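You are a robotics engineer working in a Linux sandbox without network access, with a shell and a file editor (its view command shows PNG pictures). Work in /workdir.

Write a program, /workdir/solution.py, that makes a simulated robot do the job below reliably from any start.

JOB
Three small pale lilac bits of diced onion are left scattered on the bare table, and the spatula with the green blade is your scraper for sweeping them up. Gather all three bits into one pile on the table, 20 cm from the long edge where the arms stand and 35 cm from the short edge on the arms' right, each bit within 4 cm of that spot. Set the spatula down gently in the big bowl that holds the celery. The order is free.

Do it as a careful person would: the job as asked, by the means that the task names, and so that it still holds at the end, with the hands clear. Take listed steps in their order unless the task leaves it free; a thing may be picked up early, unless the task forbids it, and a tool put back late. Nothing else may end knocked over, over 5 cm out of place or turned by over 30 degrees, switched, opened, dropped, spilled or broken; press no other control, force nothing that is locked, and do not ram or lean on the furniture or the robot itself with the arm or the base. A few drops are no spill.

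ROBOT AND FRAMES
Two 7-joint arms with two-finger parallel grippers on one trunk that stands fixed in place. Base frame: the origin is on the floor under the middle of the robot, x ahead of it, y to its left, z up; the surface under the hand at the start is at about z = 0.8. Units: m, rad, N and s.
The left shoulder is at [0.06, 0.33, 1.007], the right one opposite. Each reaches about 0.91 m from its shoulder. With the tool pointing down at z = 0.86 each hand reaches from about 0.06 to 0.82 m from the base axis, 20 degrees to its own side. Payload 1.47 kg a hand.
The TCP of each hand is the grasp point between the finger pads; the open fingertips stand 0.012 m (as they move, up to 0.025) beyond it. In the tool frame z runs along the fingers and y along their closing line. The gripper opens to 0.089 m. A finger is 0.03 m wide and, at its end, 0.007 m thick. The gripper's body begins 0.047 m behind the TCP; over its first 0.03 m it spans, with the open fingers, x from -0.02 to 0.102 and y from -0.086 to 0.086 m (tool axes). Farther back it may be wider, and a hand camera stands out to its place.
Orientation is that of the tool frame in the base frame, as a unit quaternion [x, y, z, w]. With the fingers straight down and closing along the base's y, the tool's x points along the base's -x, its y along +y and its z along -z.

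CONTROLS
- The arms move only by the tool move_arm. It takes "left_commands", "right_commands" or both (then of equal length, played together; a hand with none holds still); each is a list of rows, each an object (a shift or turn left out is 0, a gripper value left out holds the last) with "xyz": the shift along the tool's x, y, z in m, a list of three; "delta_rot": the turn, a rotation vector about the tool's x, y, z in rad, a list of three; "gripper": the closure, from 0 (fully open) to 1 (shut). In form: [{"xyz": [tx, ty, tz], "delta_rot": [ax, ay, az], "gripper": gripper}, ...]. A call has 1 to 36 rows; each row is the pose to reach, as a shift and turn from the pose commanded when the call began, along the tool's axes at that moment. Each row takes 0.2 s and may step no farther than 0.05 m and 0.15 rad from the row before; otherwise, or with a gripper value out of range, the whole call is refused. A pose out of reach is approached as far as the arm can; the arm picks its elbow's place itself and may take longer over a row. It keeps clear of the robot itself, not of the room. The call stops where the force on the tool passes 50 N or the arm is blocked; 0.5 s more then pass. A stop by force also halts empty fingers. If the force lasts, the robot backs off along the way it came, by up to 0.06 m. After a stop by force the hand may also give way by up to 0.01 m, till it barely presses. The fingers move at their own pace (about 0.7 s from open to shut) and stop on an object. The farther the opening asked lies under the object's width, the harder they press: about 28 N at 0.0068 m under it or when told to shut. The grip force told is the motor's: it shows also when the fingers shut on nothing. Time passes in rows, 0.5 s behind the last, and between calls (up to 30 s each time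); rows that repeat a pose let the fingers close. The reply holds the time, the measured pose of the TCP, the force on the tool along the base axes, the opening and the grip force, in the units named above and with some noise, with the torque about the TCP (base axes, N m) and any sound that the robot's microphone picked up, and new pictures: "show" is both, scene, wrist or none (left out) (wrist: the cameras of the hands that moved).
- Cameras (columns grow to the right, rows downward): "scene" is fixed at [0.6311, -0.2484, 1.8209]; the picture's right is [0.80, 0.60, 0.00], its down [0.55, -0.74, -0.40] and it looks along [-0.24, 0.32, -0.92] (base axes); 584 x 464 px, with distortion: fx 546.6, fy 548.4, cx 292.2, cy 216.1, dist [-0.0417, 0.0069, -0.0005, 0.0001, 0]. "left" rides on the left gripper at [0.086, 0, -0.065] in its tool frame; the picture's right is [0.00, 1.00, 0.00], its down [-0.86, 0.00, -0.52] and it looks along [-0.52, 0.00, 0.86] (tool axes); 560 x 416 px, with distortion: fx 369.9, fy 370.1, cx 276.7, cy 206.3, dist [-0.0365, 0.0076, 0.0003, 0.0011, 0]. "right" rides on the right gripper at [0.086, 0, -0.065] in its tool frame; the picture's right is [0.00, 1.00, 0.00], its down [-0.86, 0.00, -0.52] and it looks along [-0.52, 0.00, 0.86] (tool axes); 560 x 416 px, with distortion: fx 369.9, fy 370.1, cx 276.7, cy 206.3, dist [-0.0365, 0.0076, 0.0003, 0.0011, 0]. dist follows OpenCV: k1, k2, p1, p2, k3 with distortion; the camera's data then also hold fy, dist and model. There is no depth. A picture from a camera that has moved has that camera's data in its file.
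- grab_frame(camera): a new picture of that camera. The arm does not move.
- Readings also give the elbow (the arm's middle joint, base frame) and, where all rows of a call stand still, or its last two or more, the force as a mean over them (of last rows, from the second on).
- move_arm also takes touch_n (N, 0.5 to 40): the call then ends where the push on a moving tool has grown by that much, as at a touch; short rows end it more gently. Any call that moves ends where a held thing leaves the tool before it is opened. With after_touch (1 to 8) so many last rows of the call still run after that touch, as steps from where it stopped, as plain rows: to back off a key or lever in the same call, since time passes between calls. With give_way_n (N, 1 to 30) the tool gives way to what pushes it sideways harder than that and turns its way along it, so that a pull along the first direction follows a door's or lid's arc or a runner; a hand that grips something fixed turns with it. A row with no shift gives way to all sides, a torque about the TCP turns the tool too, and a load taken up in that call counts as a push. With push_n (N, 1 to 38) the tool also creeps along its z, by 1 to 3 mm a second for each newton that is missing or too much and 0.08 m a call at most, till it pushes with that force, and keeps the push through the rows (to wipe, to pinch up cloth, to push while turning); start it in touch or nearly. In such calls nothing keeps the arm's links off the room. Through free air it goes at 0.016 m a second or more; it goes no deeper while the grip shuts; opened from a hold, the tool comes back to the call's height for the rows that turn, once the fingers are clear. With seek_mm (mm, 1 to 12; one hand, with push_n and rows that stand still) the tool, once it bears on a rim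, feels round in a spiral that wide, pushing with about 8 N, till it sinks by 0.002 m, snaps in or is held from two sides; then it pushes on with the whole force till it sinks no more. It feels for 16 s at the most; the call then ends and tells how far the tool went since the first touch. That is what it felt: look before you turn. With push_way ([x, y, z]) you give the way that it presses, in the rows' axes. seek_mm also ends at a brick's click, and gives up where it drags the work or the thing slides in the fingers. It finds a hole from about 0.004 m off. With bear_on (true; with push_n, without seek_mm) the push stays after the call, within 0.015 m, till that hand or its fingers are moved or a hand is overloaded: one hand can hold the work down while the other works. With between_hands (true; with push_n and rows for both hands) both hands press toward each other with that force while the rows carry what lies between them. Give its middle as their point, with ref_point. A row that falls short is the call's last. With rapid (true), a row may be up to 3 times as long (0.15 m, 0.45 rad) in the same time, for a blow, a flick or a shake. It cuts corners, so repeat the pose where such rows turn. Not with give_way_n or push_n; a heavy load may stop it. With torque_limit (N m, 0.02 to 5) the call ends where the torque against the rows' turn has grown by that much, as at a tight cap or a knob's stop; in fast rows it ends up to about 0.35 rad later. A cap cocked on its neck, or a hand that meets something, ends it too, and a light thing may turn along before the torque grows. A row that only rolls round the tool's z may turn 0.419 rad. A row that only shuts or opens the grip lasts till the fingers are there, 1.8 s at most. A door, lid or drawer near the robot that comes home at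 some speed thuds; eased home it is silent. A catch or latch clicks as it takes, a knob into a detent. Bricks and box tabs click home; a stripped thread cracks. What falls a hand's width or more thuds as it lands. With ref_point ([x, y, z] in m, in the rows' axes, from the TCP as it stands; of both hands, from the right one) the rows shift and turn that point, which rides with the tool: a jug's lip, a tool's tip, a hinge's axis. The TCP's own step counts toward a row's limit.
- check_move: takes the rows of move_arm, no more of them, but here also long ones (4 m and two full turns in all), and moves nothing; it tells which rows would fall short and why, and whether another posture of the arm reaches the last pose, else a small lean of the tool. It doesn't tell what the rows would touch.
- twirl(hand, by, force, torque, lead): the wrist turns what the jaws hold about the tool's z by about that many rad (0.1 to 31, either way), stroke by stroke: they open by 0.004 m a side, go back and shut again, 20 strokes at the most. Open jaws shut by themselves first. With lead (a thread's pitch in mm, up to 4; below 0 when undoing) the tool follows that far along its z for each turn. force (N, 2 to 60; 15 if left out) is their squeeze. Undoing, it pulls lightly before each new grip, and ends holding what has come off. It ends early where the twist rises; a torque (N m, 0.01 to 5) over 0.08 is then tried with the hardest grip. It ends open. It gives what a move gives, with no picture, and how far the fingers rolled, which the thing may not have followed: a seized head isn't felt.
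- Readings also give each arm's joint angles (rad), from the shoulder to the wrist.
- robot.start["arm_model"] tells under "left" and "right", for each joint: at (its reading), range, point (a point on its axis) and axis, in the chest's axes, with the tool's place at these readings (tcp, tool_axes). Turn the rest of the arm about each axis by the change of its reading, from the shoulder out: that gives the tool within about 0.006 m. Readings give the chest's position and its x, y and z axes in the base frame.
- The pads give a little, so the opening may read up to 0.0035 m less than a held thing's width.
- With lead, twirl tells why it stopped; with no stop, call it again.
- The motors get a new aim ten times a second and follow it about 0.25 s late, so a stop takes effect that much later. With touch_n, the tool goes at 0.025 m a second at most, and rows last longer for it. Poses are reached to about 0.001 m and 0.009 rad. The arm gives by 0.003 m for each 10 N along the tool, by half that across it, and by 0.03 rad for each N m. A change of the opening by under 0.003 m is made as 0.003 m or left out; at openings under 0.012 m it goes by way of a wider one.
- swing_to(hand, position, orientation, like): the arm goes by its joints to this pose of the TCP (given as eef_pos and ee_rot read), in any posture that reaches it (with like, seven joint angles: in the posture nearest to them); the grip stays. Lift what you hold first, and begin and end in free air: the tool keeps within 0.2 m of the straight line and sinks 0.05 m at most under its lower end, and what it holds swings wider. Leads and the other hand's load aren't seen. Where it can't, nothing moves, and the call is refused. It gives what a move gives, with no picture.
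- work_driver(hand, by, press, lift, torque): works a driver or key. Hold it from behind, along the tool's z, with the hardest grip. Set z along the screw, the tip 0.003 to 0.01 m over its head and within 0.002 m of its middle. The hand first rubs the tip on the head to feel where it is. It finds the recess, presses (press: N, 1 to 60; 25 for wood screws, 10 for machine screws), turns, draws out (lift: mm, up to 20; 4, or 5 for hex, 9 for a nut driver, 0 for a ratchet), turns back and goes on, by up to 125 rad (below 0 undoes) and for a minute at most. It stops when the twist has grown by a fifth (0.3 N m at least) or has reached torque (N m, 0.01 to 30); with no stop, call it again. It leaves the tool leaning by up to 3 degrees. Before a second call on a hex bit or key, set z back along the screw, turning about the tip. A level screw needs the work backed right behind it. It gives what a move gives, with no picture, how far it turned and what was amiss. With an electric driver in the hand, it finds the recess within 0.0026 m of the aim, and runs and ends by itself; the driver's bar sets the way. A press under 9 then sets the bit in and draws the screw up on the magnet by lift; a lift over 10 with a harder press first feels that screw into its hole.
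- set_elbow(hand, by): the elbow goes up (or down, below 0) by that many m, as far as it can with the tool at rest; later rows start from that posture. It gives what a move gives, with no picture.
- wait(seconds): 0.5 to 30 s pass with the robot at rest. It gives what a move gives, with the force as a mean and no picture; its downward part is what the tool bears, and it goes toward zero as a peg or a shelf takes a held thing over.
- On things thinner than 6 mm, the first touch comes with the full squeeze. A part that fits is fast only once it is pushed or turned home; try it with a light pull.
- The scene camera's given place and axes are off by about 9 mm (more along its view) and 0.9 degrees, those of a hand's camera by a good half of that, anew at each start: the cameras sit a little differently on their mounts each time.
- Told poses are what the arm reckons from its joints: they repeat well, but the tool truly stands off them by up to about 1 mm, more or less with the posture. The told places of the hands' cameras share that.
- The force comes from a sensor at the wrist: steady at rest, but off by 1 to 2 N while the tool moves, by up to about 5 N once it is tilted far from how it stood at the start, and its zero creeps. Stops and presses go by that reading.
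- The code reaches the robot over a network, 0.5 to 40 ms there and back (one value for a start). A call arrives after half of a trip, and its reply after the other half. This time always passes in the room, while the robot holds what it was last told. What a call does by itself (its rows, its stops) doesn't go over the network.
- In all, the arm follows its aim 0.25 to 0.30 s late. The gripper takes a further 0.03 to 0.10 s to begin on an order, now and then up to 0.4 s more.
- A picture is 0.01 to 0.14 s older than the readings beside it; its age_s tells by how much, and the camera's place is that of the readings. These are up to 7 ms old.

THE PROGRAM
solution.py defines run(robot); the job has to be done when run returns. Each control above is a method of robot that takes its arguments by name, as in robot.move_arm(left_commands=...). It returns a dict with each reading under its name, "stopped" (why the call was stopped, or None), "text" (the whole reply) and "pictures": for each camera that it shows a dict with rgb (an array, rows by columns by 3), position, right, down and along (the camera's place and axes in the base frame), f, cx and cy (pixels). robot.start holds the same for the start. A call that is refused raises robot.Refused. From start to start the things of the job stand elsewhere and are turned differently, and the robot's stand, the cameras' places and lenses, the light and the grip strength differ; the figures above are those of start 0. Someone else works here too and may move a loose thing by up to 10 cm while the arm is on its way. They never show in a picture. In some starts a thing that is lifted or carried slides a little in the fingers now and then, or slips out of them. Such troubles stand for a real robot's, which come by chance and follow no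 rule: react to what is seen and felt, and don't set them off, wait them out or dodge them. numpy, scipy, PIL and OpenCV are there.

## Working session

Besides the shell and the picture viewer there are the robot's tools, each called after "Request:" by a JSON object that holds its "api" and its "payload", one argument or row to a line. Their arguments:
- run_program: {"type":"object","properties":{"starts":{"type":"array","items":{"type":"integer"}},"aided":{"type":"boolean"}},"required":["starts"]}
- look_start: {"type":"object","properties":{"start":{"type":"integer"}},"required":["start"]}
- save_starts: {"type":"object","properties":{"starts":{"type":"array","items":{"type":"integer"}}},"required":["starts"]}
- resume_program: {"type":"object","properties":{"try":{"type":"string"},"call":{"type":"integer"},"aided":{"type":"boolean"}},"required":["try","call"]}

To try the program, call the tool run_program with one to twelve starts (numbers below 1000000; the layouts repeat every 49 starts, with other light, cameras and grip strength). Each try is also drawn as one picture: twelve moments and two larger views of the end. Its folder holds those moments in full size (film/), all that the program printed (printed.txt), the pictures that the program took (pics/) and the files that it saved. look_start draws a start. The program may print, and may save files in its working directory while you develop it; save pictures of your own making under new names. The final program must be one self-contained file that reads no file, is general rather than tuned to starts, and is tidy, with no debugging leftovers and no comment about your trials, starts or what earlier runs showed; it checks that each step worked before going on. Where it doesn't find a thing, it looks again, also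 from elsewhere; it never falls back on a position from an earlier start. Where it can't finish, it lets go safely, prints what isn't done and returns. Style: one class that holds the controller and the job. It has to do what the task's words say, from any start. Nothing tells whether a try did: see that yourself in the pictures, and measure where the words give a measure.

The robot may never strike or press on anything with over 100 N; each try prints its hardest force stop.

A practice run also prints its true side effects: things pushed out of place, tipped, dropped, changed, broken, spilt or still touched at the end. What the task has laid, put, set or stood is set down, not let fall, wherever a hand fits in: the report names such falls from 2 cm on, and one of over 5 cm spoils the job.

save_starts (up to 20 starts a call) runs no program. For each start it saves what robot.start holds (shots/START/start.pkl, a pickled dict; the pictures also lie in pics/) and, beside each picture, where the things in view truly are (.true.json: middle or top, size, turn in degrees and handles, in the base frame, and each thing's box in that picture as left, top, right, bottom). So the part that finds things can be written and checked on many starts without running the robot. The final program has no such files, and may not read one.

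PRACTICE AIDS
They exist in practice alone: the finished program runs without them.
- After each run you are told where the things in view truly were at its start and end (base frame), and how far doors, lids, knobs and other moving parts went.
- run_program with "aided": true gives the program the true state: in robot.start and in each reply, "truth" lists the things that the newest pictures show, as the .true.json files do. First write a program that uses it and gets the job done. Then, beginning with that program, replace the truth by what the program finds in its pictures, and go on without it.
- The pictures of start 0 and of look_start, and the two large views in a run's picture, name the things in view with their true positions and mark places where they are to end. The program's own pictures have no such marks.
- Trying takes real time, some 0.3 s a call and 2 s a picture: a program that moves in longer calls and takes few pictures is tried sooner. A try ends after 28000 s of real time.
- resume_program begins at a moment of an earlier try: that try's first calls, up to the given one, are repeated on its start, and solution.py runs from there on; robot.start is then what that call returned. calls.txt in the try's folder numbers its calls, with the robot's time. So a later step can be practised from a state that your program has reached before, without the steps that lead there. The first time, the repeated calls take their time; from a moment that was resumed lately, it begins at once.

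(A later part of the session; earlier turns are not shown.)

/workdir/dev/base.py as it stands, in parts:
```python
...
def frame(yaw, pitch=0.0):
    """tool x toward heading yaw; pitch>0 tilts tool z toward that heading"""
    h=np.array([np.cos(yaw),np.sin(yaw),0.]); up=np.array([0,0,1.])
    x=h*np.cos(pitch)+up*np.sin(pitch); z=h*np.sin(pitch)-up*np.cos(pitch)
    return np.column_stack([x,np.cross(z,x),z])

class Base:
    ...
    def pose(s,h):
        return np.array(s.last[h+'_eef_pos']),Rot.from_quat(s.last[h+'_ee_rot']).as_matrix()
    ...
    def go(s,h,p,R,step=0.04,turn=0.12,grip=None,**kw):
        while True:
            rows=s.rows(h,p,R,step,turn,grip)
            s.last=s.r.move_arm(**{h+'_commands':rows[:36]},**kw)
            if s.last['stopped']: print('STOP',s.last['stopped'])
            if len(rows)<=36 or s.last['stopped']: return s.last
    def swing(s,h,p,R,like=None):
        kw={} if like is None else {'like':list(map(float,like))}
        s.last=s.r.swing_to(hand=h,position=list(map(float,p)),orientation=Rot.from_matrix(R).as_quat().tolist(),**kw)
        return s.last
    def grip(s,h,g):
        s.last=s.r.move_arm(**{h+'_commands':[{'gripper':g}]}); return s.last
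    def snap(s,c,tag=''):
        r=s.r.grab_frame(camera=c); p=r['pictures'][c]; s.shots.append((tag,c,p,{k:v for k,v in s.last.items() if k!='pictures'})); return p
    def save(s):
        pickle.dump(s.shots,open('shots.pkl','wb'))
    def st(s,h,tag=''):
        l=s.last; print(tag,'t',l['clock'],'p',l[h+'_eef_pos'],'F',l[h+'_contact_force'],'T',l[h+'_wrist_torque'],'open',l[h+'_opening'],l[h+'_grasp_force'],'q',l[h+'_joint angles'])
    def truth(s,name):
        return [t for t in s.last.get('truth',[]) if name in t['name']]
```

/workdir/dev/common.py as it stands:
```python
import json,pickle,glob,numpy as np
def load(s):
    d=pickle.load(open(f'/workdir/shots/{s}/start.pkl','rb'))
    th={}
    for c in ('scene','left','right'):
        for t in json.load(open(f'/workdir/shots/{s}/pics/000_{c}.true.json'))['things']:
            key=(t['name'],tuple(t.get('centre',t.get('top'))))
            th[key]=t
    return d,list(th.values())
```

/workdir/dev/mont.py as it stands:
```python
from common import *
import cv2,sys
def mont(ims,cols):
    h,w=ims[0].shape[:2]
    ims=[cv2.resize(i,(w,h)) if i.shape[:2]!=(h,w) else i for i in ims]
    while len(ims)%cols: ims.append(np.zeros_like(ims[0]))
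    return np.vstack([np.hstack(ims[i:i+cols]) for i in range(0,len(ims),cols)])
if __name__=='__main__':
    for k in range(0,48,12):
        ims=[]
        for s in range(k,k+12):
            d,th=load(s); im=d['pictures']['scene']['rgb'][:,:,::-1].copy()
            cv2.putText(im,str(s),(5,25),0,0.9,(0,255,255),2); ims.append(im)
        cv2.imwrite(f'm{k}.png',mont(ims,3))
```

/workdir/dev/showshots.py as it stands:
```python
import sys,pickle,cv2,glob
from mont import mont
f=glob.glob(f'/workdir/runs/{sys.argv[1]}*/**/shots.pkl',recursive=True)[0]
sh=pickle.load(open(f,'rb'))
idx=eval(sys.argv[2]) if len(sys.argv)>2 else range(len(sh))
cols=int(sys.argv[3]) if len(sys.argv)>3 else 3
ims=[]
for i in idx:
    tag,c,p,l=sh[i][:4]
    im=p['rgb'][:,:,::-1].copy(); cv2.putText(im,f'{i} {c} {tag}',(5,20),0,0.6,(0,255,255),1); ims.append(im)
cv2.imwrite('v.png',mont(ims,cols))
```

View /workdir/dev/v.png

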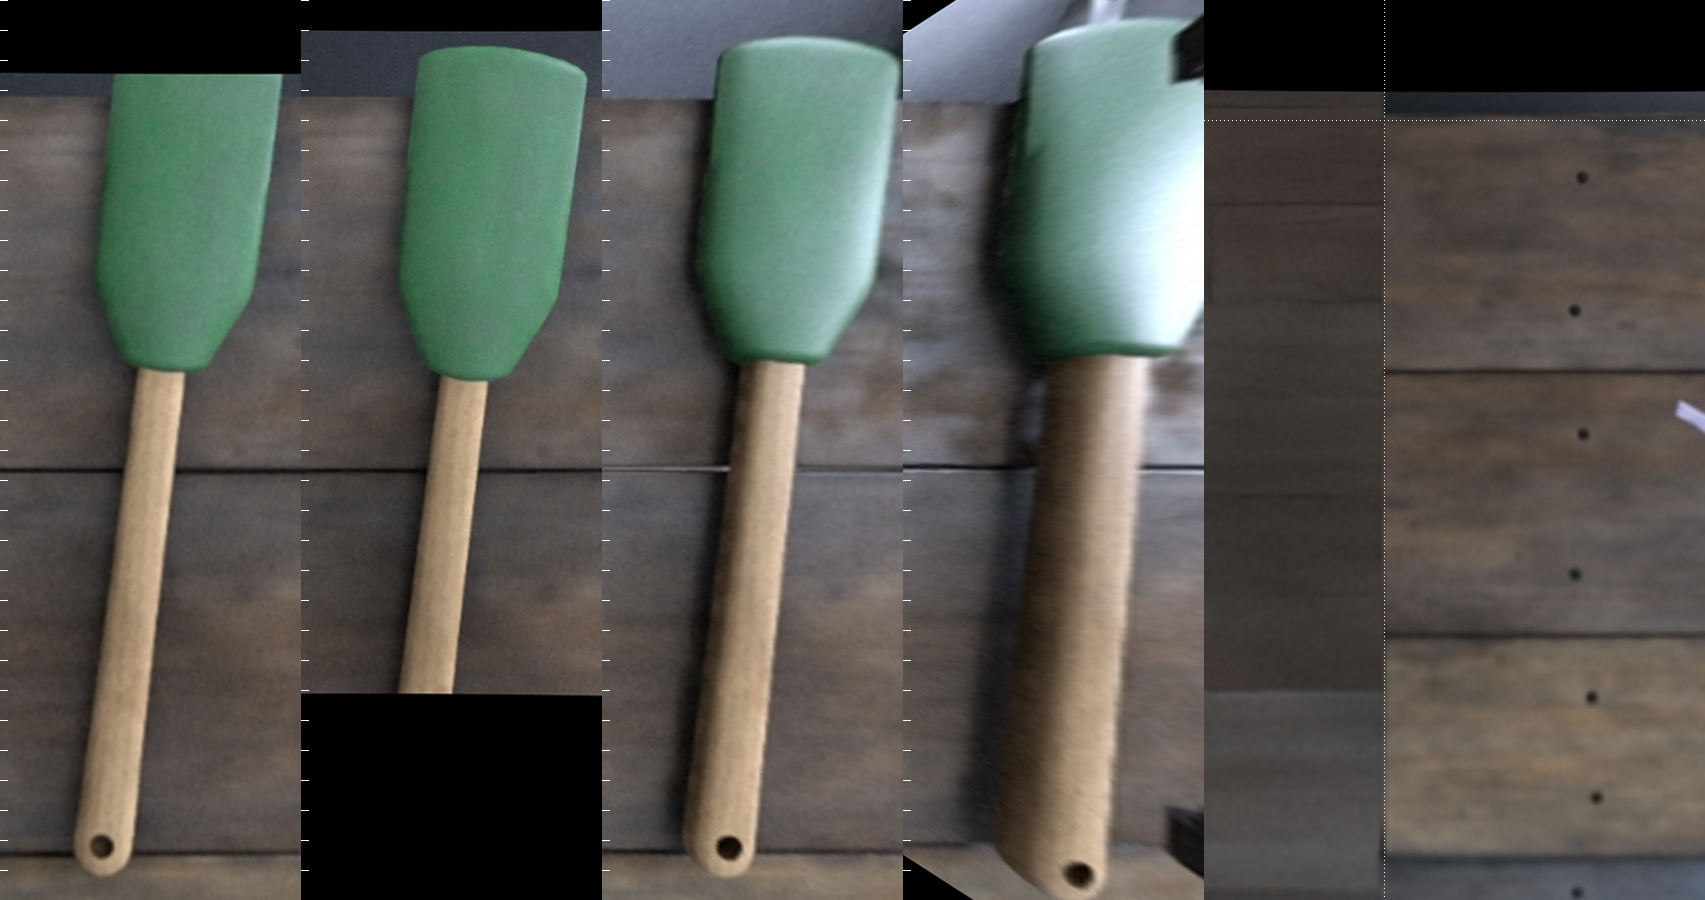

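```bash
cd /workdir; cat > dev/e2.py <<'E'
def run(robot):
    b=Base(robot); h='left'
    def tr(tag=''):
        r=robot.grab_frame(camera='scene'); b.shots.append((tag,'scene',r['pictures']['scene'],{}))
        for t in r['truth']:
            if 'spat' in t['name'] or 'onion' in t['name']: print('   ',tag,t['name'][:5],t['centre'],t['yaw'],t['tilt'],t['foot_top_z'],t.get('handles',''))
        return r['truth']
    sp=b.truth('spatula')[0]; yaw=np.radians(sp['yaw']); c=np.array(sp['centre']); d=np.array([np.cos(yaw),np.sin(yaw),0])
    bits=[np.array(t['centre']) for t in b.truth('onion')]
    b.go('right',[0.3,-0.4,1.15],frame(np.pi))
    T=np.radians(45); L=0.18
    g=c+d*(0.133-L); g[2]=0.8
    R=frame(yaw,T)
    loc=np.array([-0.005,0,0.015])
    print(b.swing(h,g-R@loc+[0,0,0.12],R)['text']); 
    b.go(h,g-R@loc+[0,0,0.03],R,grip=0.5); b.st(h,'pre'); b.snap(h,'pre')
    r=b.go(h,g-R@loc+[0,0,-0.0],R,step=0.002,touch_n=3); b.st(h,'touch'); print(r['text'])
    p,_=b.pose(h); b.go(h,p+[0,0,0.003],R); b.st(h,'up')
    r=b.grip(h,1.0); b.st(h,'closed'); tr('closed'); b.snap(h,'closed')
    p,_=b.pose(h); b.go(h,p+[0,0,0.15],R); b.st(h,'lifted'); tr('lifted'); b.snap(h,'lifted')
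    # tip in tool frame
    tip=R.T@(c+d*0.133-p); print('tip',tip)
    for pitch in (0,-25):
        R2=frame(np.radians(-30),np.radians(pitch)); w=np.array([0.45,0.15,0.8])
        b.go(h,w-R2@tip+[0,0,0.03],R2); b.st(h,'over'); tr('over'); b.snap(h,'over')
        b.last=robot.wait(seconds=0.5); b.st(h,'rest')
        b.go(h,w-R2@tip+[0,0,0.008],R2); b.st(h,'over')
        for k in range(7,-9,-1):
            b.go(h,w-R2@tip+[0,0,k*0.001],R2); b.last=robot.wait(seconds=0.5); b.st(h,f'dz {k}')
        tr('pressed'); b.snap(h,'pressed')
        b.go(h,w-R2@tip+[0,0,0.03],R2); tr('released'); b.snap(h,'released')
    b.save()
E
cat dev/base.py dev/e2.py > solution.py
```

```text
(no output)
```

Request:
{"api": "run_program", "payload": {
  "starts": [4],
  "aided": true
}}

```text
start 4: the program ran to its end; ended at 77 s after 96 calls; force stops 0; side effects: none; picture: runs/006_start4/film.png
truly, at the start (base frame, m): silicone spatula middle [0.37, 0.279, 0.806], turned -26.0 degrees; onion piece middle [0.48, 0.011, 0.801], turned -42.0 degrees; plank table top [0.72, 0.46, 0.8], turned -90.0 degrees; onion piece middle [0.535, -0.092, 0.801], turned 130.0 degrees; onion piece middle [0.449, -0.058, 0.802], turned 121.0 degrees; enamel bowl middle [0.721, 0.155, 0.849], turned -90.0 degrees
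truly, at the end (base frame, m): silicone spatula middle [0.37, 0.279, 0.806], turned -26.0 degrees; onion piece middle [0.48, 0.011, 0.801], turned -42.0 degrees; plank table top [0.72, 0.46, 0.8], turned -90.0 degrees; onion piece middle [0.535, -0.092, 0.801], turned 130.0 degrees; onion piece middle [0.449, -0.058, 0.802], turned 121.0 degrees; enamel bowl middle [0.721, 0.155, 0.849], turned -90.0 degrees; celery stick middle [0.67, 0.155, 0.808], turned -92.0 degrees; celery stick middle [0.718, 0.167, 0.838], turned -92.0 degrees; celery stick middle [0.738, 0.148, 0.808], turned -91.0 degrees; celery stick middle [0.766, 0.153, 0.808], turned -89.0 degrees
54.9 p [0.4126, 0.1724, 1.003] F [-0.3, 0.3, -0.1] T [-0.04, -0.04, 0.0] open 0.0 21.3 q [3.061, -0.628, -2.276, 1.388, 2.754, -1.656, -2.873]
dz 3 t 56.7 p [0.4126, 0.1723, 1.0015] F [-0.2, 0.6, -0.2] T [-0.07, -0.02, 0.01] open 0.0 20.9 q [3.061, -0.63, -2.276, 1.389, 2.754, -1.655, -2.873]
dz 2 t 58.4 p [0.4125, 0.1723, 0.9998] F [-0.1, 0.2, -0.1] T [-0.02, 0.0, 0.0] open 0.0 21.1 q [3.06, -0.632, -2.274, 1.395, 2.752, -1.649, -2.871]
dz 1 t 60.2 p [0.4126, 0.1722, 0.9988] F [-0.3, 0.3, -0.1] T [-0.03, -0.03, -0.01] open 0.0 20.9 q [3.06, -0.632, -2.274, 1.398, 2.751, -1.648, -2.869]
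dz 0 t 61.9 p [0.4127, 0.1723, 0.9966] F [-0.1, 0.4, -0.1] T [-0.05, 0.0, 0.0] open 0.0 21.1 q [3.063, -0.646, -2.274, 1.389, 2.747, -1.656, -2.868]
dz -1 t 63.7 p [0.4131, 0.1714, 0.996] F [-0.1, 0.5, -0.1] T [-0.06, 0.0, 0.01] open 0.0 21.2 q [3.067, -0.649, -2.274, 1.388, 2.745, -1.655, -2.864]
dz -2 t 65.4 p [0.4141, 0.1718, 0.9946] F [-0.1, 0.2, -0.2] T [-0.02, 0.0, -0.01] open 0.0 20.9 q [3.067, -0.653, -2.274, 1.386, 2.744, -1.655, -2.866]
dz -3 t 67.1 p [0.414, 0.1717, 0.9937] F [-0.2, 0.2, -0.3] T [-0.02, -0.02, -0.01] open 0.0 20.9 q [3.065, -0.653, -2.274, 1.388, 2.742, -1.651, -2.864]
dz -4 t 68.9 p [0.4139, 0.1718, 0.9927] F [-0.1, 0.3, -0.4] T [-0.03, 0.01, -0.01] open 0.0 21.2 q [3.065, -0.654, -2.274, 1.391, 2.742, -1.649, -2.864]
dz -5 t 70.6 p [0.4139, 0.1718, 0.9909] F [-0.2, 0.2, -0.1] T [-0.02, -0.02, -0.01] open 0.0 21.1 q [3.063, -0.656, -2.272, 1.395, 2.74, -1.644, -2.862]
dz -6 t 72.4 p [0.4141, 0.1717, 0.9897] F [-0.2, 0.3, -0.2] T [-0.03, 0.0, 0.0] open 0.0 21.2 q [3.061, -0.663, -2.272, 1.391, 2.742, -1.648, -2.866]
dz -7 t 74.1 p [0.4141, 0.1718, 0.9887] F [-0.3, 0.3, 0.0] T [-0.04, -0.03, 0.0] open 0.0 20.8 q [3.061, -0.663, -2.271, 1.393, 2.742, -1.646, -2.864]
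dz -8 t 75.9 p [0.4143, 0.1719, 0.9878] F [0.0, 0.3, -0.2] T [-0.04, 0.02, 0.0] open 0.0 21.0 q [3.068, -0.67, -2.272, 1.389, 2.735, -1.651, -2.859]
    pressed silic [0.37, 0.279, 0.806] -26.0 0 [0.8, 0.813] [[0.326, 0.301, 0.807]]
    pressed onion [0.48, 0.011, 0.801] -42.0 0 [0.8, 0.803] 
    pressed onion [0.535, -0.092, 0.801] 130.0 0 [0.8, 0.803] 
    pressed onion [0.449, -0.058, 0.802] 121.0 0 [0.8, 0.804] 
    released silic [0.37, 0.279, 0.806] -26.0 0 [0.8, 0.813] [[0.326, 0.301, 0.807]]
    released onion [0.48, 0.011, 0.801] -42.0 0 [0.8, 0.803] 
    released onion [0.535, -0.092, 0.801] 130.0 0 [0.8, 0.803] 
    released onion [0.449, -0.058, 0.802] 121.0 0 [0.8, 0.804]
```

```bash
cd /workdir/runs; d=$(ls -d 0* | tail -1); echo $d; cat $d/printed.txt | grep -v -E '^(right|chest)|onion' | cut -c1-170; cd ../dev; python3 showshots.py $d
```

```text
006_start4
clock: 5.7
left_eef_pos: [0.3211, 0.3028, 0.9335]
left_ee_rot: [0.9, -0.208, 0.372, 0.087]
left_contact_force: [0.0, 0.3, 0.1]
left_wrist_torque: [-0.02, 0.0, -0.03]
left_opening: 0.0887
left_grasp_force: 0.0
left_joint angles: [0.86, -1.194, -0.513, 2.946, 2.293, -0.639, -2.621]
left_elbow: [-0.0869, 0.5407, 1.157]
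pre t 7.3 p [0.3218, 0.3021, 0.8551] F [0.2, 0.2, 0.3] T [-0.01, 0.03, -0.03] open 0.0448 0.2 q [0.572, -0.901, -0.508, 3.094, 2.269, -0.175, -2.702]
touch t 9.4 p [0.3219, 0.3026, 0.8463] F [0.2, 0.0, 0.1] T [0.01, 0.02, -0.02] open 0.0448 0.1 q [0.532, -0.826, -0.564, 3.068, 2.409, -0.108, -2.922]
clock: 9.4
left_eef_pos: [0.3219, 0.3026, 0.8463]
left_ee_rot: [0.901, -0.208, 0.371, 0.085]
left_contact_force: [0.2, 0.0, 0.1]
left_wrist_torque: [0.01, 0.02, -0.02]
left_opening: 0.0448
left_grasp_force: 0.1
left_joint angles: [0.532, -0.826, -0.564, 3.068, 2.409, -0.108, -2.922]
left_elbow: [-0.085, 0.4481, 1.2381]
left hand out of reach, approached as far as the arm can: row 6 (row 6: the arm would meet the robot's body; short by 0.004 m and 0.0 rad)
left joints allow a turn about the tool's z of: [0.0, -0.175]
up t 10.2 p [0.322, 0.3025, 0.8494] F [0.1, 0.3, -0.1] T [-0.03, -0.01, -0.04] open 0.0448 0.1 q [0.543, -0.852, -0.581, 3.068, 2.4, -0.127, -2.92]
closed t 11.3 p [0.322, 0.3025, 0.8494] F [-0.1, 0.0, -0.1] T [0.01, -0.03, 0.0] open 0.0 20.8 q [0.529, -0.852, -0.565, 3.074, 2.402, -0.119, -2.92]
    closed silic [0.37, 0.279, 0.806] -26.0 0 [0.8, 0.813] [[0.326, 0.301, 0.807]]
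lifted t 12.7 p [0.3217, 0.3031, 0.9995] F [0.2, 0.2, 0.1] T [0.0, 0.01, -0.03] open 0.0 21.0 q [0.97, -1.211, -0.44, 2.763, 2.393, -0.833, -2.648]
    lifted silic [0.37, 0.279, 0.806] -26.0 0 [0.8, 0.813] [[0.326, 0.301, 0.807]]
tip [1.01147267e-01 7.98450422e-05 1.62524135e-01]
over t 14.6 p [0.3629, 0.2012, 0.9926] F [-0.1, 0.3, -0.3] T [-0.03, -0.01, 0.0] open 0.0 20.6 q [2.21, -0.482, -1.412, 1.976, 2.639, -1.29, -2.693]
    over silic [0.37, 0.279, 0.806] -26.0 0 [0.8, 0.813] [[0.326, 0.301, 0.807]]
rest t 15.7 p [0.3628, 0.2011, 0.9923] F [-0.3, 0.3, 0.1] T [-0.03, -0.04, 0.0] open 0.0 20.7 q [2.203, -0.483, -1.407, 1.981, 2.639, -1.286, -2.693]
over t 16.4 p [0.3624, 0.2, 0.9703] F [0.1, 0.3, -0.1] T [-0.03, 0.02, 0.0] open 0.0 21.3 q [2.243, -0.543, -1.428, 2.03, 2.58, -1.257, -2.628]
dz 7 t 18.1 p [0.3618, 0.2009, 0.9695] F [0.1, 0.1, 0.1] T [-0.02, 0.02, 0.0] open 0.0 21.2 q [2.222, -0.545, -1.412, 2.04, 2.58, -1.246, -2.632]
dz 6 t 19.9 p [0.3631, 0.2003, 0.9684] F [-0.3, 0.3, 0.1] T [-0.04, -0.04, 0.0] open 0.0 21.1 q [2.241, -0.538, -1.426, 2.037, 2.573, -1.248, -2.627]
dz 5 t 21.6 p [0.3624, 0.2011, 0.9677] F [0.0, 0.1, 0.1] T [0.0, 0.0, 0.0] open 0.0 20.6 q [2.227, -0.546, -1.415, 2.042, 2.574, -1.243, -2.63]
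dz 4 t 23.4 p [0.3624, 0.2008, 0.9666] F [0.0, 0.3, 0.2] T [-0.04, 0.01, 0.0] open 0.0 21.4 q [2.236, -0.538, -1.422, 2.046, 2.571, -1.243, -2.623]
dz 3 t 25.1 p [0.3628, 0.1998, 0.9657] F [-0.1, 0.0, 0.1] T [0.01, -0.01, 0.0] open 0.0 21.4 q [2.243, -0.539, -1.429, 2.044, 2.569, -1.239, -2.621]
dz 2 t 26.9 p [0.362, 0.2009, 0.9647] F [0.2, 0.2, -0.1] T [-0.02, 0.02, 0.0] open 0.0 21.0 q [2.229, -0.55, -1.421, 2.049, 2.573, -1.237, -2.628]
dz 1 t 28.6 p [0.3625, 0.2007, 0.9631] F [0.1, 0.4, -0.1] T [-0.05, 0.02, 0.0] open 0.0 20.5 q [2.244, -0.541, -1.435, 2.049, 2.569, -1.236, -2.615]
dz 0 t 30.3 p [0.3625, 0.2007, 0.9631] F [0.1, 0.0, 0.2] T [0.0, 0.02, -0.01] open 0.0 20.8 q [2.244, -0.545, -1.433, 2.049, 2.566, -1.236, -2.62]
dz -1 t 32.1 p [0.3627, 0.2009, 0.9611] F [0.0, 0.4, -0.1] T [-0.05, -0.01, -0.01] open 0.0 21.3 q [2.232, -0.546, -1.424, 2.058, 2.564, -1.225, -2.62]
dz -2 t 33.8 p [0.362, 0.2004, 0.9601] F [0.4, 0.5, 0.1] T [-0.07, 0.07, 0.0] open 0.0 21.0 q [2.246, -0.545, -1.435, 2.058, 2.564, -1.229, -2.616]
dz -3 t 35.6 p [0.3629, 0.2007, 0.9601] F [0.0, 0.5, 0.0] T [-0.07, 0.01, 0.0] open 0.0 20.9 q [2.248, -0.546, -1.438, 2.054, 2.562, -1.23, -2.616]
dz -4 t 37.3 p [0.362, 0.2006, 0.9581] F [0.1, 0.1, 0.2] T [-0.01, 0.01, 0.0] open 0.0 21.5 q [2.239, -0.555, -1.433, 2.061, 2.564, -1.222, -2.618]
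dz -5 t 39.0 p [0.3629, 0.2007, 0.9571] F [-0.2, 0.3, 0.0] T [-0.04, -0.03, 0.0] open 0.0 21.1 q [2.251, -0.548, -1.443, 2.061, 2.557, -1.223, -2.613]
dz -6 t 40.8 p [0.362, 0.2003, 0.9572] F [-0.2, 0.3, 0.0] T [-0.04, -0.03, -0.01] open 0.0 21.1 q [2.25, -0.546, -1.44, 2.063, 2.559, -1.222, -2.611]
dz -7 t 42.5 p [0.3627, 0.2008, 0.955] F [-0.3, 0.3, -0.3] T [-0.04, -0.03, -0.01] open 0.0 20.7 q [2.239, -0.552, -1.435, 2.07, 2.555, -1.211, -2.613]
dz -8 t 44.3 p [0.3627, 0.2008, 0.955] F [-0.3, 0.3, -0.2] T [-0.04, -0.05, 0.0] open 0.0 21.4 q [2.239, -0.552, -1.435, 2.07, 2.555, -1.211, -2.613]
    pressed silic [0.37, 0.279, 0.806] -26.0 0 [0.8, 0.813] [[0.326, 0.301, 0.807]]
    released silic [0.37, 0.279, 0.806] -26.0 0 [0.8, 0.813] [[0.326, 0.301, 0.807]]
over t 46.2 p [0.4092, 0.1735, 1.0113] F [-0.1, -0.1, -0.1] T [0.02, -0.02, -0.01] open 0.0 21.0 q [3.005, -0.616, -2.192, 1.414, 2.731, -1.656, -2.843]
    over silic [0.37, 0.279, 0.806] -26.0 0 [0.8, 0.813] [[0.326, 0.301, 0.807]]
rest t 47.2 p [0.4094, 0.1738, 1.0112] F [-0.1, 0.1, -0.3] T [0.0, 0.0, -0.01] open 0.0 21.0 q [3.002, -0.616, -2.189, 1.415, 2.728, -1.656, -2.841]
over t 48.0 p [0.411, 0.173, 1.009] F [0.0, 0.0, -0.3] T [0.0, 0.01, -0.01] open 0.0 21.1 q [3.056, -0.607, -2.278, 1.393, 2.765, -1.655, -2.88]
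dz 7 t 49.7 p [0.4111, 0.173, 1.007] F [-0.2, 0.3, -0.1] T [-0.03, -0.02, 0.0] open 0.0 21.2 q [3.054, -0.609, -2.276, 1.398, 2.763, -1.649, -2.878]
dz 6 t 51.5 p [0.4114, 0.1721, 1.006] F [-0.1, 0.4, -0.1] T [-0.05, 0.0, 0.01] open 0.0 20.6 q [3.058, -0.613, -2.276, 1.396, 2.761, -1.649, -2.875]
dz 5 t 53.2 p [0.4125, 0.1724, 1.0039] F [0.0, 0.1, -0.2] T [-0.01, 0.02, 0.0] open 0.0 21.2 q [3.063, -0.628, -2.278, 1.386, 2.756, -1.66, -2.875]
dz 4 t 54.9 p [0.4126, 0.1724, 1.003] F [-0.3, 0.3, -0.1] T [-0.04, -0.04, 0.0] open 0.0 21.3 q [3.061, -0.628, -2.276, 1.388, 2.754, -1.656, -2.873]
dz 3 t 56.7 p [0.4126, 0.1723, 1.0015] F [-0.2, 0.6, -0.2] T [-0.07, -0.02, 0.01] open 0.0 20.9 q [3.061, -0.63, -2.276, 1.389, 2.754, -1.655, -2.873]
dz 2 t 58.4 p [0.4125, 0.1723, 0.9998] F [-0.1, 0.2, -0.1] T [-0.02, 0.0, 0.0] open 0.0 21.1 q [3.06, -0.632, -2.274, 1.395, 2.752, -1.649, -2.871]
dz 1 t 60.2 p [0.4126, 0.1722, 0.9988] F [-0.3, 0.3, -0.1] T [-0.03, -0.03, -0.01] open 0.0 20.9 q [3.06, -0.632, -2.274, 1.398, 2.751, -1.648, -2.869]
dz 0 t 61.9 p [0.4127, 0.1723, 0.9966] F [-0.1, 0.4, -0.1] T [-0.05, 0.0, 0.0] open 0.0 21.1 q [3.063, -0.646, -2.274, 1.389, 2.747, -1.656, -2.868]
dz -1 t 63.7 p [0.4131, 0.1714, 0.996] F [-0.1, 0.5, -0.1] T [-0.06, 0.0, 0.01] open 0.0 21.2 q [3.067, -0.649, -2.274, 1.388, 2.745, -1.655, -2.864]
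dz -2 t 65.4 p [0.4141, 0.1718, 0.9946] F [-0.1, 0.2, -0.2] T [-0.02, 0.0, -0.01] open 0.0 20.9 q [3.067, -0.653, -2.274, 1.386, 2.744, -1.655, -2.866]
dz -3 t 67.1 p [0.414, 0.1717, 0.9937] F [-0.2, 0.2, -0.3] T [-0.02, -0.02, -0.01] open 0.0 20.9 q [3.065, -0.653, -2.274, 1.388, 2.742, -1.651, -2.864]
dz -4 t 68.9 p [0.4139, 0.1718, 0.9927] F [-0.1, 0.3, -0.4] T [-0.03, 0.01, -0.01] open 0.0 21.2 q [3.065, -0.654, -2.274, 1.391, 2.742, -1.649, -2.864]
dz -5 t 70.6 p [0.4139, 0.1718, 0.9909] F [-0.2, 0.2, -0.1] T [-0.02, -0.02, -0.01] open 0.0 21.1 q [3.063, -0.656, -2.272, 1.395, 2.74, -1.644, -2.862]
dz -6 t 72.4 p [0.4141, 0.1717, 0.9897] F [-0.2, 0.3, -0.2] T [-0.03, 0.0, 0.0] open 0.0 21.2 q [3.061, -0.663, -2.272, 1.391, 2.742, -1.648, -2.866]
dz -7 t 74.1 p [0.4141, 0.1718, 0.9887] F [-0.3, 0.3, 0.0] T [-0.04, -0.03, 0.0] open 0.0 20.8 q [3.061, -0.663, -2.271, 1.393, 2.742, -1.646, -2.864]
dz -8 t 75.9 p [0.4143, 0.1719, 0.9878] F [0.0, 0.3, -0.2] T [-0.04, 0.02, 0.0] open 0.0 21.0 q [3.068, -0.67, -2.272, 1.389, 2.735, -1.651, -2.859]
    pressed silic [0.37, 0.279, 0.806] -26.0 0 [0.8, 0.813] [[0.326, 0.301, 0.807]]
    released silic [0.37, 0.279, 0.806] -26.0 0 [0.8, 0.813] [[0.326, 0.301, 0.807]]
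```

```bash
cd /workdir; cat > dev/kin.py <<'E'
class Arm:
    def __init__(s,m,chest,axes):
        A=np.array(axes,float).T; c=np.array(chest,float)
        s.at=np.array(m['at']); s.lim=np.array(m['range'])
        s.pt=np.array(m['point'])@A.T+c; s.ax=np.array(m['axis'])@A.T
        s.ax/=np.linalg.norm(s.ax,axis=1)[:,None]
        s.tcp=A@m['tcp']+c; s.R=Rot.from_matrix(A@np.array(m['tool_axes']).T).as_matrix()
        s.K=np.array([[[0,-a[2],a[1]],[a[2],0,-a[0]],[-a[1],a[0],0]] for a in s.ax]); s.KK=s.K@s.K
    def fk(s,q):
        q=np.atleast_2d(q); n=len(q); R=np.broadcast_to(np.eye(3),(n,3,3)); t=np.zeros((n,3))
        P=np.empty((n,7,3)); A=np.empty((n,7,3)); d=q-s.at
        for i in range(7):
            P[:,i]=R@s.pt[i]+t; A[:,i]=R@s.ax[i]
            R=R@(np.eye(3)+np.sin(d[:,i,None,None])*s.K[i]+(1-np.cos(d[:,i,None,None]))*s.KK[i])
            t=P[:,i]-R@s.pt[i]
        return R@s.tcp+t,R@s.R,P,A
    def ik(s,p,R,q,iters=40,margin=0.12):
        q=np.array(np.atleast_2d(q),float); lo=s.lim[:,0]+margin; hi=s.lim[:,1]-margin
        for k in range(iters+1):
            t,Q,P,A=s.fk(q)
            e=np.hstack([p-t,0.3*Rot.from_matrix(R@Q.transpose(0,2,1)).as_rotvec()])
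            if k==iters: break
            J=np.concatenate([np.cross(A,t[:,None]-P),0.3*A],2).transpose(0,2,1)
            def solve(J): return (J.transpose(0,2,1)@np.linalg.solve(J@J.transpose(0,2,1)+3e-4*np.eye(6),e[...,None]))[...,0]
            dq=solve(J); stuck=((q<=lo)&(dq<0))|((q>=hi)&(dq>0))
            if stuck.any(): dq=solve(J*~stuck[:,None,:])
            dq*=np.minimum(1,0.5/np.maximum(np.abs(dq).max(1),1e-9))[:,None]
            q=np.clip(q+dq,lo,hi)
        return q,np.linalg.norm(e,axis=1)
E
cd dev; cat > k1.py <<'E'
from common import *
exec(open('base.py').read()); exec(open('kin.py').read())
d,th=load(4)
arms={h:Arm(d['arm_model'][h],d['chest position'],d['chest axes']) for h in ('left','right')}
a=arms['left']
print(a.fk([0.532, -0.826, -0.564, 3.068, 2.409, -0.108, -2.922])[0], '0.3219, 0.3026, 0.8463')
print(a.fk([3.061, -0.663, -2.271, 1.393, 2.742, -1.646, -2.864])[0], '0.4141, 0.1718, 0.9887')
for h in arms:
    t,R,P,A=arms[h].fk(np.zeros(7)); print(h,t.round(3),R.round(2).tolist(),P.round(3).tolist(),A.round(2).tolist())
for s in range(0,49,4):
    d,_=load(s); print(s,d['left_joint angles'],d['right_joint angles'],d['left_eef_pos'],d['right_eef_pos'],d['left_ee_rot'],d['pictures']['left']['f'],d['pictures']['left']['rgb'].shape, d['pictures']['left']['along'].round(2))
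E
python3 k1.py
```

```text
[[0.32261131 0.30241155 0.84713955]] 0.3219, 0.3026, 0.8463
[[0.41422473 0.17174494 0.98909889]] 0.4141, 0.1718, 0.9887
left [[-0.041  0.33   1.889]] [[[-1.0, -0.0, -0.0], [0.0, -1.0, 0.0], [-0.0, 0.0, 1.0]]] [[[0.06, 0.33, 1.007], [0.06, 0.33, 1.007], [0.06, 0.33, 1.3], [0.113, 0.33, 1.3], [0.035, 0.33, 1.643], [0.035, 0.33, 1.643], [-0.041, 0.33, 1.74]]] [[[0.0, 0.0, -1.0], [0.0, 1.0, 0.0], [0.0, 0.0, -1.0], [0.0, 1.0, -0.0], [0.0, -0.0, -1.0], [0.0, 1.0, -0.0], [0.0, -0.0, -1.0]]]
right [[-0.041 -0.33   1.889]] [[[-1.0, 0.0, -0.0], [-0.0, -1.0, 0.0], [-0.0, 0.0, 1.0]]] [[[0.06, -0.33, 1.007], [0.06, -0.33, 1.007], [0.06, -0.33, 1.3], [0.113, -0.33, 1.3], [0.035, -0.33, 1.643], [0.035, -0.33, 1.643], [-0.041, -0.33, 1.74]]] [[[0.0, 0.0, 1.0], [0.0, 1.0, 0.0], [-0.0, 0.0, 1.0], [0.0, 1.0, -0.0], [-0.0, 0.0, 1.0], [0.0, 1.0, -0.0], [-0.0, 0.0, 1.0]]]
0 [0.878, -0.405, -0.25, 1.915, -0.098, 1.62, -2.499] [1.08, -0.541, -0.41, 2.058, -0.208, 1.588, -2.423] [0.3621, 0.1488, 1.1434] [0.3509, -0.1739, 1.1176] [0.0, 1.0, 0.0, 0.0] 369.9 (416, 560, 3) [ 0.52  0.   -0.86]
4 [1.168, -0.55, -0.435, 1.77, -0.232, 1.873, -2.421] [0.941, -0.258, -0.274, 1.627, -0.072, 1.765, -2.477] [0.3339, 0.2042, 1.2085] [0.3726, -0.1198, 1.1985] [0.0, 1.0, 0.0, 0.0] 369.9 (416, 560, 3) [ 0.52  0.   -0.86]
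8 [1.23, -0.648, -0.468, 1.911, -0.284, 1.813, -2.365] [1.072, -0.379, -0.38, 1.847, -0.136, 1.644, -2.436] [0.3298, 0.211, 1.1767] [0.368, -0.1358, 1.1541] [0.0, 1.0, 0.0, 0.0] 369.9 (416, 560, 3) [ 0.52 -0.   -0.86]
12 [1.093, -0.44, -0.403, 1.916, -0.168, 1.634, -2.428] [1.227, -0.464, -0.482, 1.787, -0.213, 1.766, -2.395] [0.3615, 0.1507, 1.1432] [0.3552, -0.1649, 1.1844] [0.0, 1.0, 0.0, 0.0] 369.9 (416, 560, 3) [ 0.52 -0.   -0.86]
16 [0.953, -0.497, -0.316, 1.782, -0.157, 1.834, -2.508] [1.066, -0.421, -0.384, 1.897, -0.154, 1.635, -2.436] [0.3369, 0.1989, 1.2043] [0.3633, -0.1471, 1.1464] [0.0, 1.0, 0.001, 0.0] 369.9 (416, 560, 3) [ 0.52  0.   -0.86]
20 [1.075, -0.367, -0.386, 1.67, -0.14, 1.81, -2.463] [1.204, -0.503, -0.482, 1.965, -0.222, 1.63, -2.381] [0.36, 0.1552, 1.2073] [0.3573, -0.159, 1.1345] [0.0, 1.0, 0.0, 0.001] 369.9 (416, 560, 3) [ 0.52 -0.   -0.85]
24 [1.218, -0.616, -0.449, 1.766, -0.265, 1.927, -2.398] [0.857, -0.281, -0.192, 1.873, -0.052, 1.546, -2.47] [0.3219, 0.2229, 1.2176] [0.3777, -0.1019, 1.1244] [0.003, 1.0, -0.003, 0.0] 369.9 (416, 560, 3) [ 0.52 -0.01 -0.86]
28 [0.951, -0.311, -0.283, 1.775, -0.086, 1.665, -2.468] [1.114, -0.312, -0.414, 1.595, -0.127, 1.834, -2.456] [0.3722, 0.1216, 1.1636] [0.3646, -0.142, 1.2166] [0.0, 1.0, 0.0, 0.0] 369.9 (416, 560, 3) [ 0.52 -0.   -0.86]
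32 [0.946, -0.496, -0.316, 1.99, -0.148, 1.63, -2.484] [1.052, -0.347, -0.365, 1.742, -0.124, 1.723, -2.454] [0.3509, 0.173, 1.1371] [0.3673, -0.1374, 1.1813] [0.0, 1.0, 0.001, -0.002] 369.9 (416, 560, 3) [ 0.51  0.   -0.86]
36 [1.03, -0.374, -0.353, 1.754, -0.129, 1.738, -2.463] [1.157, -0.463, -0.44, 1.758, -0.195, 1.803, -2.426] [0.3625, 0.148, 1.1841] [0.3509, -0.1752, 1.1966] [0.0, 1.0, 0.0, 0.0] 369.9 (416, 560, 3) [ 0.52  0.   -0.86]
40 [1.312, -0.548, -0.541, 1.941, -0.274, 1.679, -2.334] [1.037, -0.3, -0.354, 1.634, -0.105, 1.789, -2.468] [0.3542, 0.1669, 1.1447] [0.3679, -0.1344, 1.2046] [0.0, 1.0, 0.0, 0.0] 369.9 (416, 560, 3) [ 0.52 -0.   -0.86]
44 [1.236, -0.503, -0.48, 1.758, -0.232, 1.831, -2.395] [1.014, -0.3, -0.333, 1.672, -0.099, 1.752, -2.466] [0.3463, 0.1824, 1.2003] [0.3698, -0.1289, 1.193] [0.001, 1.0, 0.0, 0.0] 369.9 (416, 560, 3) [ 0.52 -0.   -0.86]
48 [0.59, -0.112, 0.061, 1.44, 0.007, 1.812, -2.491] [1.232, -0.438, -0.485, 1.735, -0.204, 1.794, -2.4] [0.3841, 0.0792, 1.2147] [0.3565, -0.1621, 1.1951] [0.001, 1.0, -0.001, 0.001] 369.9 (416, 560, 3) [ 0.52 -0.   -0.86]
```

```bash
cd /workdir; cat > dev/e3.py <<'E'
def run(robot):
    b=Base(robot); h='left'
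    def tr(tag='',what='spat'):
        r=robot.grab_frame(camera='right'); b.shots.append((tag,'right',r['pictures']['right'],{}))
        for t in r['truth']:
            if what in t['name']: print('   ',tag,t['name'][:5],t['centre'],t['yaw'],t['tilt'],t['foot_top_z'])
        return r['truth']
    def st(tag):
        l=b.last; print(tag,l[h+'_eef_pos'],'F',l[h+'_contact_force'],'T',l[h+'_wrist_torque'],l[h+'_opening'])
    sp=b.truth('spatula')[0]; yaw=np.radians(sp['yaw']); c=np.array(sp['centre']); d=np.array([np.cos(yaw),np.sin(yaw),0])
    b.go('right',[0.42,-0.16,0.90],frame(np.radians(270),np.radians(-25)))
    L=0.155
    g=c+d*(0.133-L); g[2]=0.8
    R=frame(yaw+np.pi)
    b.go(h,g+[0,0,0.12],R,grip=0.5)
    b.go(h,g+[0,0,0.035],R,grip=0.5); st('pre')
    r=b.go(h,g+[0,0,0.01],R,step=0.002,touch_n=3); st('touch')
    p,_=b.pose(h); b.go(h,p+[0,0,0.004],R); st('up')
    r=b.grip(h,1.0); b.st(h,'closed'); tr('closed'); b.snap(h,'closed')
    p,_=b.pose(h); b.go(h,p+[0,0,0.1],R); st('lifted'); tr('lifted')
    t0=c+d*0.133; tip=R.T@(t0-p); print('tip',tip)
    for pitch in (45,):
        R2=frame(np.radians(180),np.radians(pitch)); w=np.array([0.47,0.09,0.8])
        b.go(h,w-R2@tip+[0,0,0.03],R2); b.st(h,'over'); tr('over')
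        b.go(h,w-R2@tip+[0,0,0.008],R2); st('over')
        for k in range(4,-13,-1):
            b.last=robot.move_arm(left_commands=[{'xyz':list(R2.T@[0,0,-0.001])}]*3); st(f'dz {k+3}')
        tr('pressed')
        b.go(h,w-R2@tip+[0,0,0.03],R2); st('rel'); tr('released')
    b.save()
E
cat dev/base.py dev/e3.py > solution.py
```

```text
(no output)
```

Request:
{"api": "run_program", "payload": {
  "starts": [4],
  "aided": true
}}

```text
start 4: the program ran to its end; ended at 35 s after 33 calls; force stops 0; side effects: scraper is still touched; picture: runs/007_start4/film.png
truly, at the start (base frame, m): silicone spatula middle [0.37, 0.279, 0.806], turned -26.0 degrees; onion piece middle [0.48, 0.011, 0.801], turned -42.0 degrees; plank table top [0.72, 0.46, 0.8], turned -90.0 degrees; onion piece middle [0.535, -0.092, 0.801], turned 130.0 degrees; onion piece middle [0.449, -0.058, 0.802], turned 121.0 degrees; enamel bowl middle [0.721, 0.155, 0.849], turned -90.0 degrees
truly, at the end (base frame, m): silicone spatula middle [0.378, 0.09, 0.925], turned 0.0 degrees; onion piece middle [0.48, 0.011, 0.801], turned -42.0 degrees; plank table top [0.72, 0.46, 0.8], turned -90.0 degrees; onion piece middle [0.535, -0.092, 0.801], turned 130.0 degrees; onion piece middle [0.449, -0.058, 0.802], turned 121.0 degrees; enamel bowl middle [0.721, 0.155, 0.849], turned -90.0 degrees; celery stick middle [0.67, 0.155, 0.808], turned -92.0 degrees; celery stick middle [0.718, 0.167, 0.838], turned -92.0 degrees; celery stick middle [0.738, 0.148, 0.808], turned -91.0 degrees; casserole lid middle [0.82, -0.22, 0.934], turned -10.0 degrees; celery stick middle [0.766, 0.153, 0.808], turned -89.0 degrees
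rce on the tool changed by as much as was asked; the commanded pose now lies on the row's line, as far along as the tool got
touch [0.3505, 0.2876, 0.8233] F [0.2, 0.1, 0.3] T [-0.01, 0.02, 0.0] 0.0448
up [0.3509, 0.2882, 0.8274] F [-0.1, 0.3, -0.1] T [-0.04, -0.01, 0.0] 0.0448
closed t 11.2 p [0.3509, 0.2883, 0.8274] F [-0.1, -0.2, -0.1] T [0.0, -0.01, -0.01] open 0.0167 25.7 q [1.162, -0.693, -1.121, 2.787, -0.824, 0.888, -2.848]
    closed silic [0.37, 0.279, 0.806] -26.0 0 [0.8, 0.813]
lifted [0.35, 0.2873, 0.9268] F [0.2, 0.1, -0.7] T [0.0, 0.08, 0.0] 0.0167
    lifted silic [0.369, 0.278, 0.906] -26.0 1 [0.898, 0.913]
tip [-1.54243818e-01  1.41042731e-05  2.14000000e-02]
over t 14.5 p [0.3773, 0.0909, 0.954] F [0.0, 0.4, -0.3] T [-0.02, -0.02, 0.02] open 0.0167 25.9 q [1.208, 0.534, -0.963, 1.663, 0.571, 1.97, -3.005]
    over silic [0.377, 0.091, 0.924] 0.0 45 [0.825, 1.024]
over [0.3762, 0.0896, 0.9333] F [-0.3, 0.1, -0.7] T [0.01, -0.01, 0.0] 0.0167
dz 7 [0.376, 0.0896, 0.9322] F [0.2, 0.2, -0.6] T [0.01, 0.05, 0.01] 0.0167
dz 6 [0.3761, 0.0899, 0.9311] F [0.2, 0.1, -0.5] T [0.01, 0.02, 0.0] 0.0167
dz 5 [0.3759, 0.0898, 0.9299] F [0.1, 0.1, -0.4] T [0.01, 0.0, 0.01] 0.0167
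dz 4 [0.3759, 0.0896, 0.9288] F [-0.1, 0.0, -0.4] T [0.02, -0.02, -0.01] 0.0167
dz 3 [0.3761, 0.0898, 0.9275] F [0.3, 0.0, -0.3] T [0.02, 0.02, -0.01] 0.0167
dz 2 [0.3761, 0.0898, 0.9276] F [0.2, 0.3, -0.1] T [-0.01, -0.01, 0.03] 0.0167
dz 1 [0.376, 0.09, 0.926] F [0.1, 0.4, -0.5] T [-0.02, 0.02, 0.03] 0.0167
dz 0 [0.3758, 0.0899, 0.9257] F [-1.5, 0.4, 2.7] T [-0.01, -0.12, 0.05] 0.0167
dz -1 [0.3757, 0.0898, 0.9255] F [-1.9, 0.5, 3.5] T [0.01, -0.15, 0.05] 0.0167
dz -2 [0.3754, 0.0894, 0.9251] F [-4.1, 0.4, 6.5] T [0.06, -0.12, 0.06] 0.0167
dz -3 [0.3749, 0.0893, 0.9241] F [-5.5, 0.4, 7.7] T [0.06, -0.09, 0.08] 0.0167
dz -4 [0.3744, 0.0893, 0.9235] F [-5.5, 0.7, 8.2] T [0.06, -0.13, 0.1] 0.0167
dz -5 [0.3743, 0.0894, 0.9232] F [-6.4, 0.4, 9.3] T [0.09, -0.1, 0.08] 0.0167
dz -6 [0.3736, 0.0893, 0.9219] F [-7.9, 0.6, 10.1] T [0.07, -0.04, 0.11] 0.0167
dz -7 [0.373, 0.0886, 0.9211] F [-9.6, 0.6, 11.6] T [0.16, 0.05, 0.13] 0.0167
dz -8 [0.3754, 0.0898, 0.9182] F [-2.4, 0.3, 3.8] T [0.03, -0.09, 0.04] 0.0167
dz -9 [0.3751, 0.0898, 0.9176] F [-3.8, 0.3, 5.2] T [0.04, -0.06, 0.06] 0.0167
    pressed silic [0.376, 0.089, 0.89] 0.0 41 [0.797, 0.982]
rel [0.3773, 0.0904, 0.9527] F [0.0, 0.7, -0.5] T [-0.06, 0.02, 0.06] 0.0167
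    released silic [0.378, 0.09, 0.925] 0.0 41 [0.832, 1.018]
```

```bash
cd /workdir/runs; d=$(ls -d 0* | tail -1); echo $d; head -22 $d/printed.txt | cut -c1-170; cd ../dev; python3 showshots.py $d
```

```text
007_start4
pre [0.3502, 0.2885, 0.8355] F [-0.2, 0.2, -0.4] T [-0.03, -0.02, 0.0] 0.0448
STOP stopped in row 9 (left hand): the force on the tool changed by as much as was asked; the commanded pose now lies on the row's line, as far along as the tool got
touch [0.3505, 0.2876, 0.8233] F [0.2, 0.1, 0.3] T [-0.01, 0.02, 0.0] 0.0448
up [0.3509, 0.2882, 0.8274] F [-0.1, 0.3, -0.1] T [-0.04, -0.01, 0.0] 0.0448
closed t 11.2 p [0.3509, 0.2883, 0.8274] F [-0.1, -0.2, -0.1] T [0.0, -0.01, -0.01] open 0.0167 25.7 q [1.162, -0.693, -1.121, 2.787, -0.824, 0.888, -2.848]
    closed silic [0.37, 0.279, 0.806] -26.0 0 [0.8, 0.813]
lifted [0.35, 0.2873, 0.9268] F [0.2, 0.1, -0.7] T [0.0, 0.08, 0.0] 0.0167
    lifted silic [0.369, 0.278, 0.906] -26.0 1 [0.898, 0.913]
tip [-1.54243818e-01  1.41042731e-05  2.14000000e-02]
over t 14.5 p [0.3773, 0.0909, 0.954] F [0.0, 0.4, -0.3] T [-0.02, -0.02, 0.02] open 0.0167 25.9 q [1.208, 0.534, -0.963, 1.663, 0.571, 1.97, -3.005]
    over silic [0.377, 0.091, 0.924] 0.0 45 [0.825, 1.024]
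over [0.3762, 0.0896, 0.9333] F [-0.3, 0.1, -0.7] T [0.01, -0.01, 0.0] 0.0167
dz 7 [0.376, 0.0896, 0.9322] F [0.2, 0.2, -0.6] T [0.01, 0.05, 0.01] 0.0167
dz 6 [0.3761, 0.0899, 0.9311] F [0.2, 0.1, -0.5] T [0.01, 0.02, 0.0] 0.0167
dz 5 [0.3759, 0.0898, 0.9299] F [0.1, 0.1, -0.4] T [0.01, 0.0, 0.01] 0.0167
dz 4 [0.3759, 0.0896, 0.9288] F [-0.1, 0.0, -0.4] T [0.02, -0.02, -0.01] 0.0167
dz 3 [0.3761, 0.0898, 0.9275] F [0.3, 0.0, -0.3] T [0.02, 0.02, -0.01] 0.0167
dz 2 [0.3761, 0.0898, 0.9276] F [0.2, 0.3, -0.1] T [-0.01, -0.01, 0.03] 0.0167
dz 1 [0.376, 0.09, 0.926] F [0.1, 0.4, -0.5] T [-0.02, 0.02, 0.03] 0.0167
dz 0 [0.3758, 0.0899, 0.9257] F [-1.5, 0.4, 2.7] T [-0.01, -0.12, 0.05] 0.0167
dz -1 [0.3757, 0.0898, 0.9255] F [-1.9, 0.5, 3.5] T [0.01, -0.15, 0.05] 0.0167
dz -2 [0.3754, 0.0894, 0.9251] F [-4.1, 0.4, 6.5] T [0.06, -0.12, 0.06] 0.0167
```

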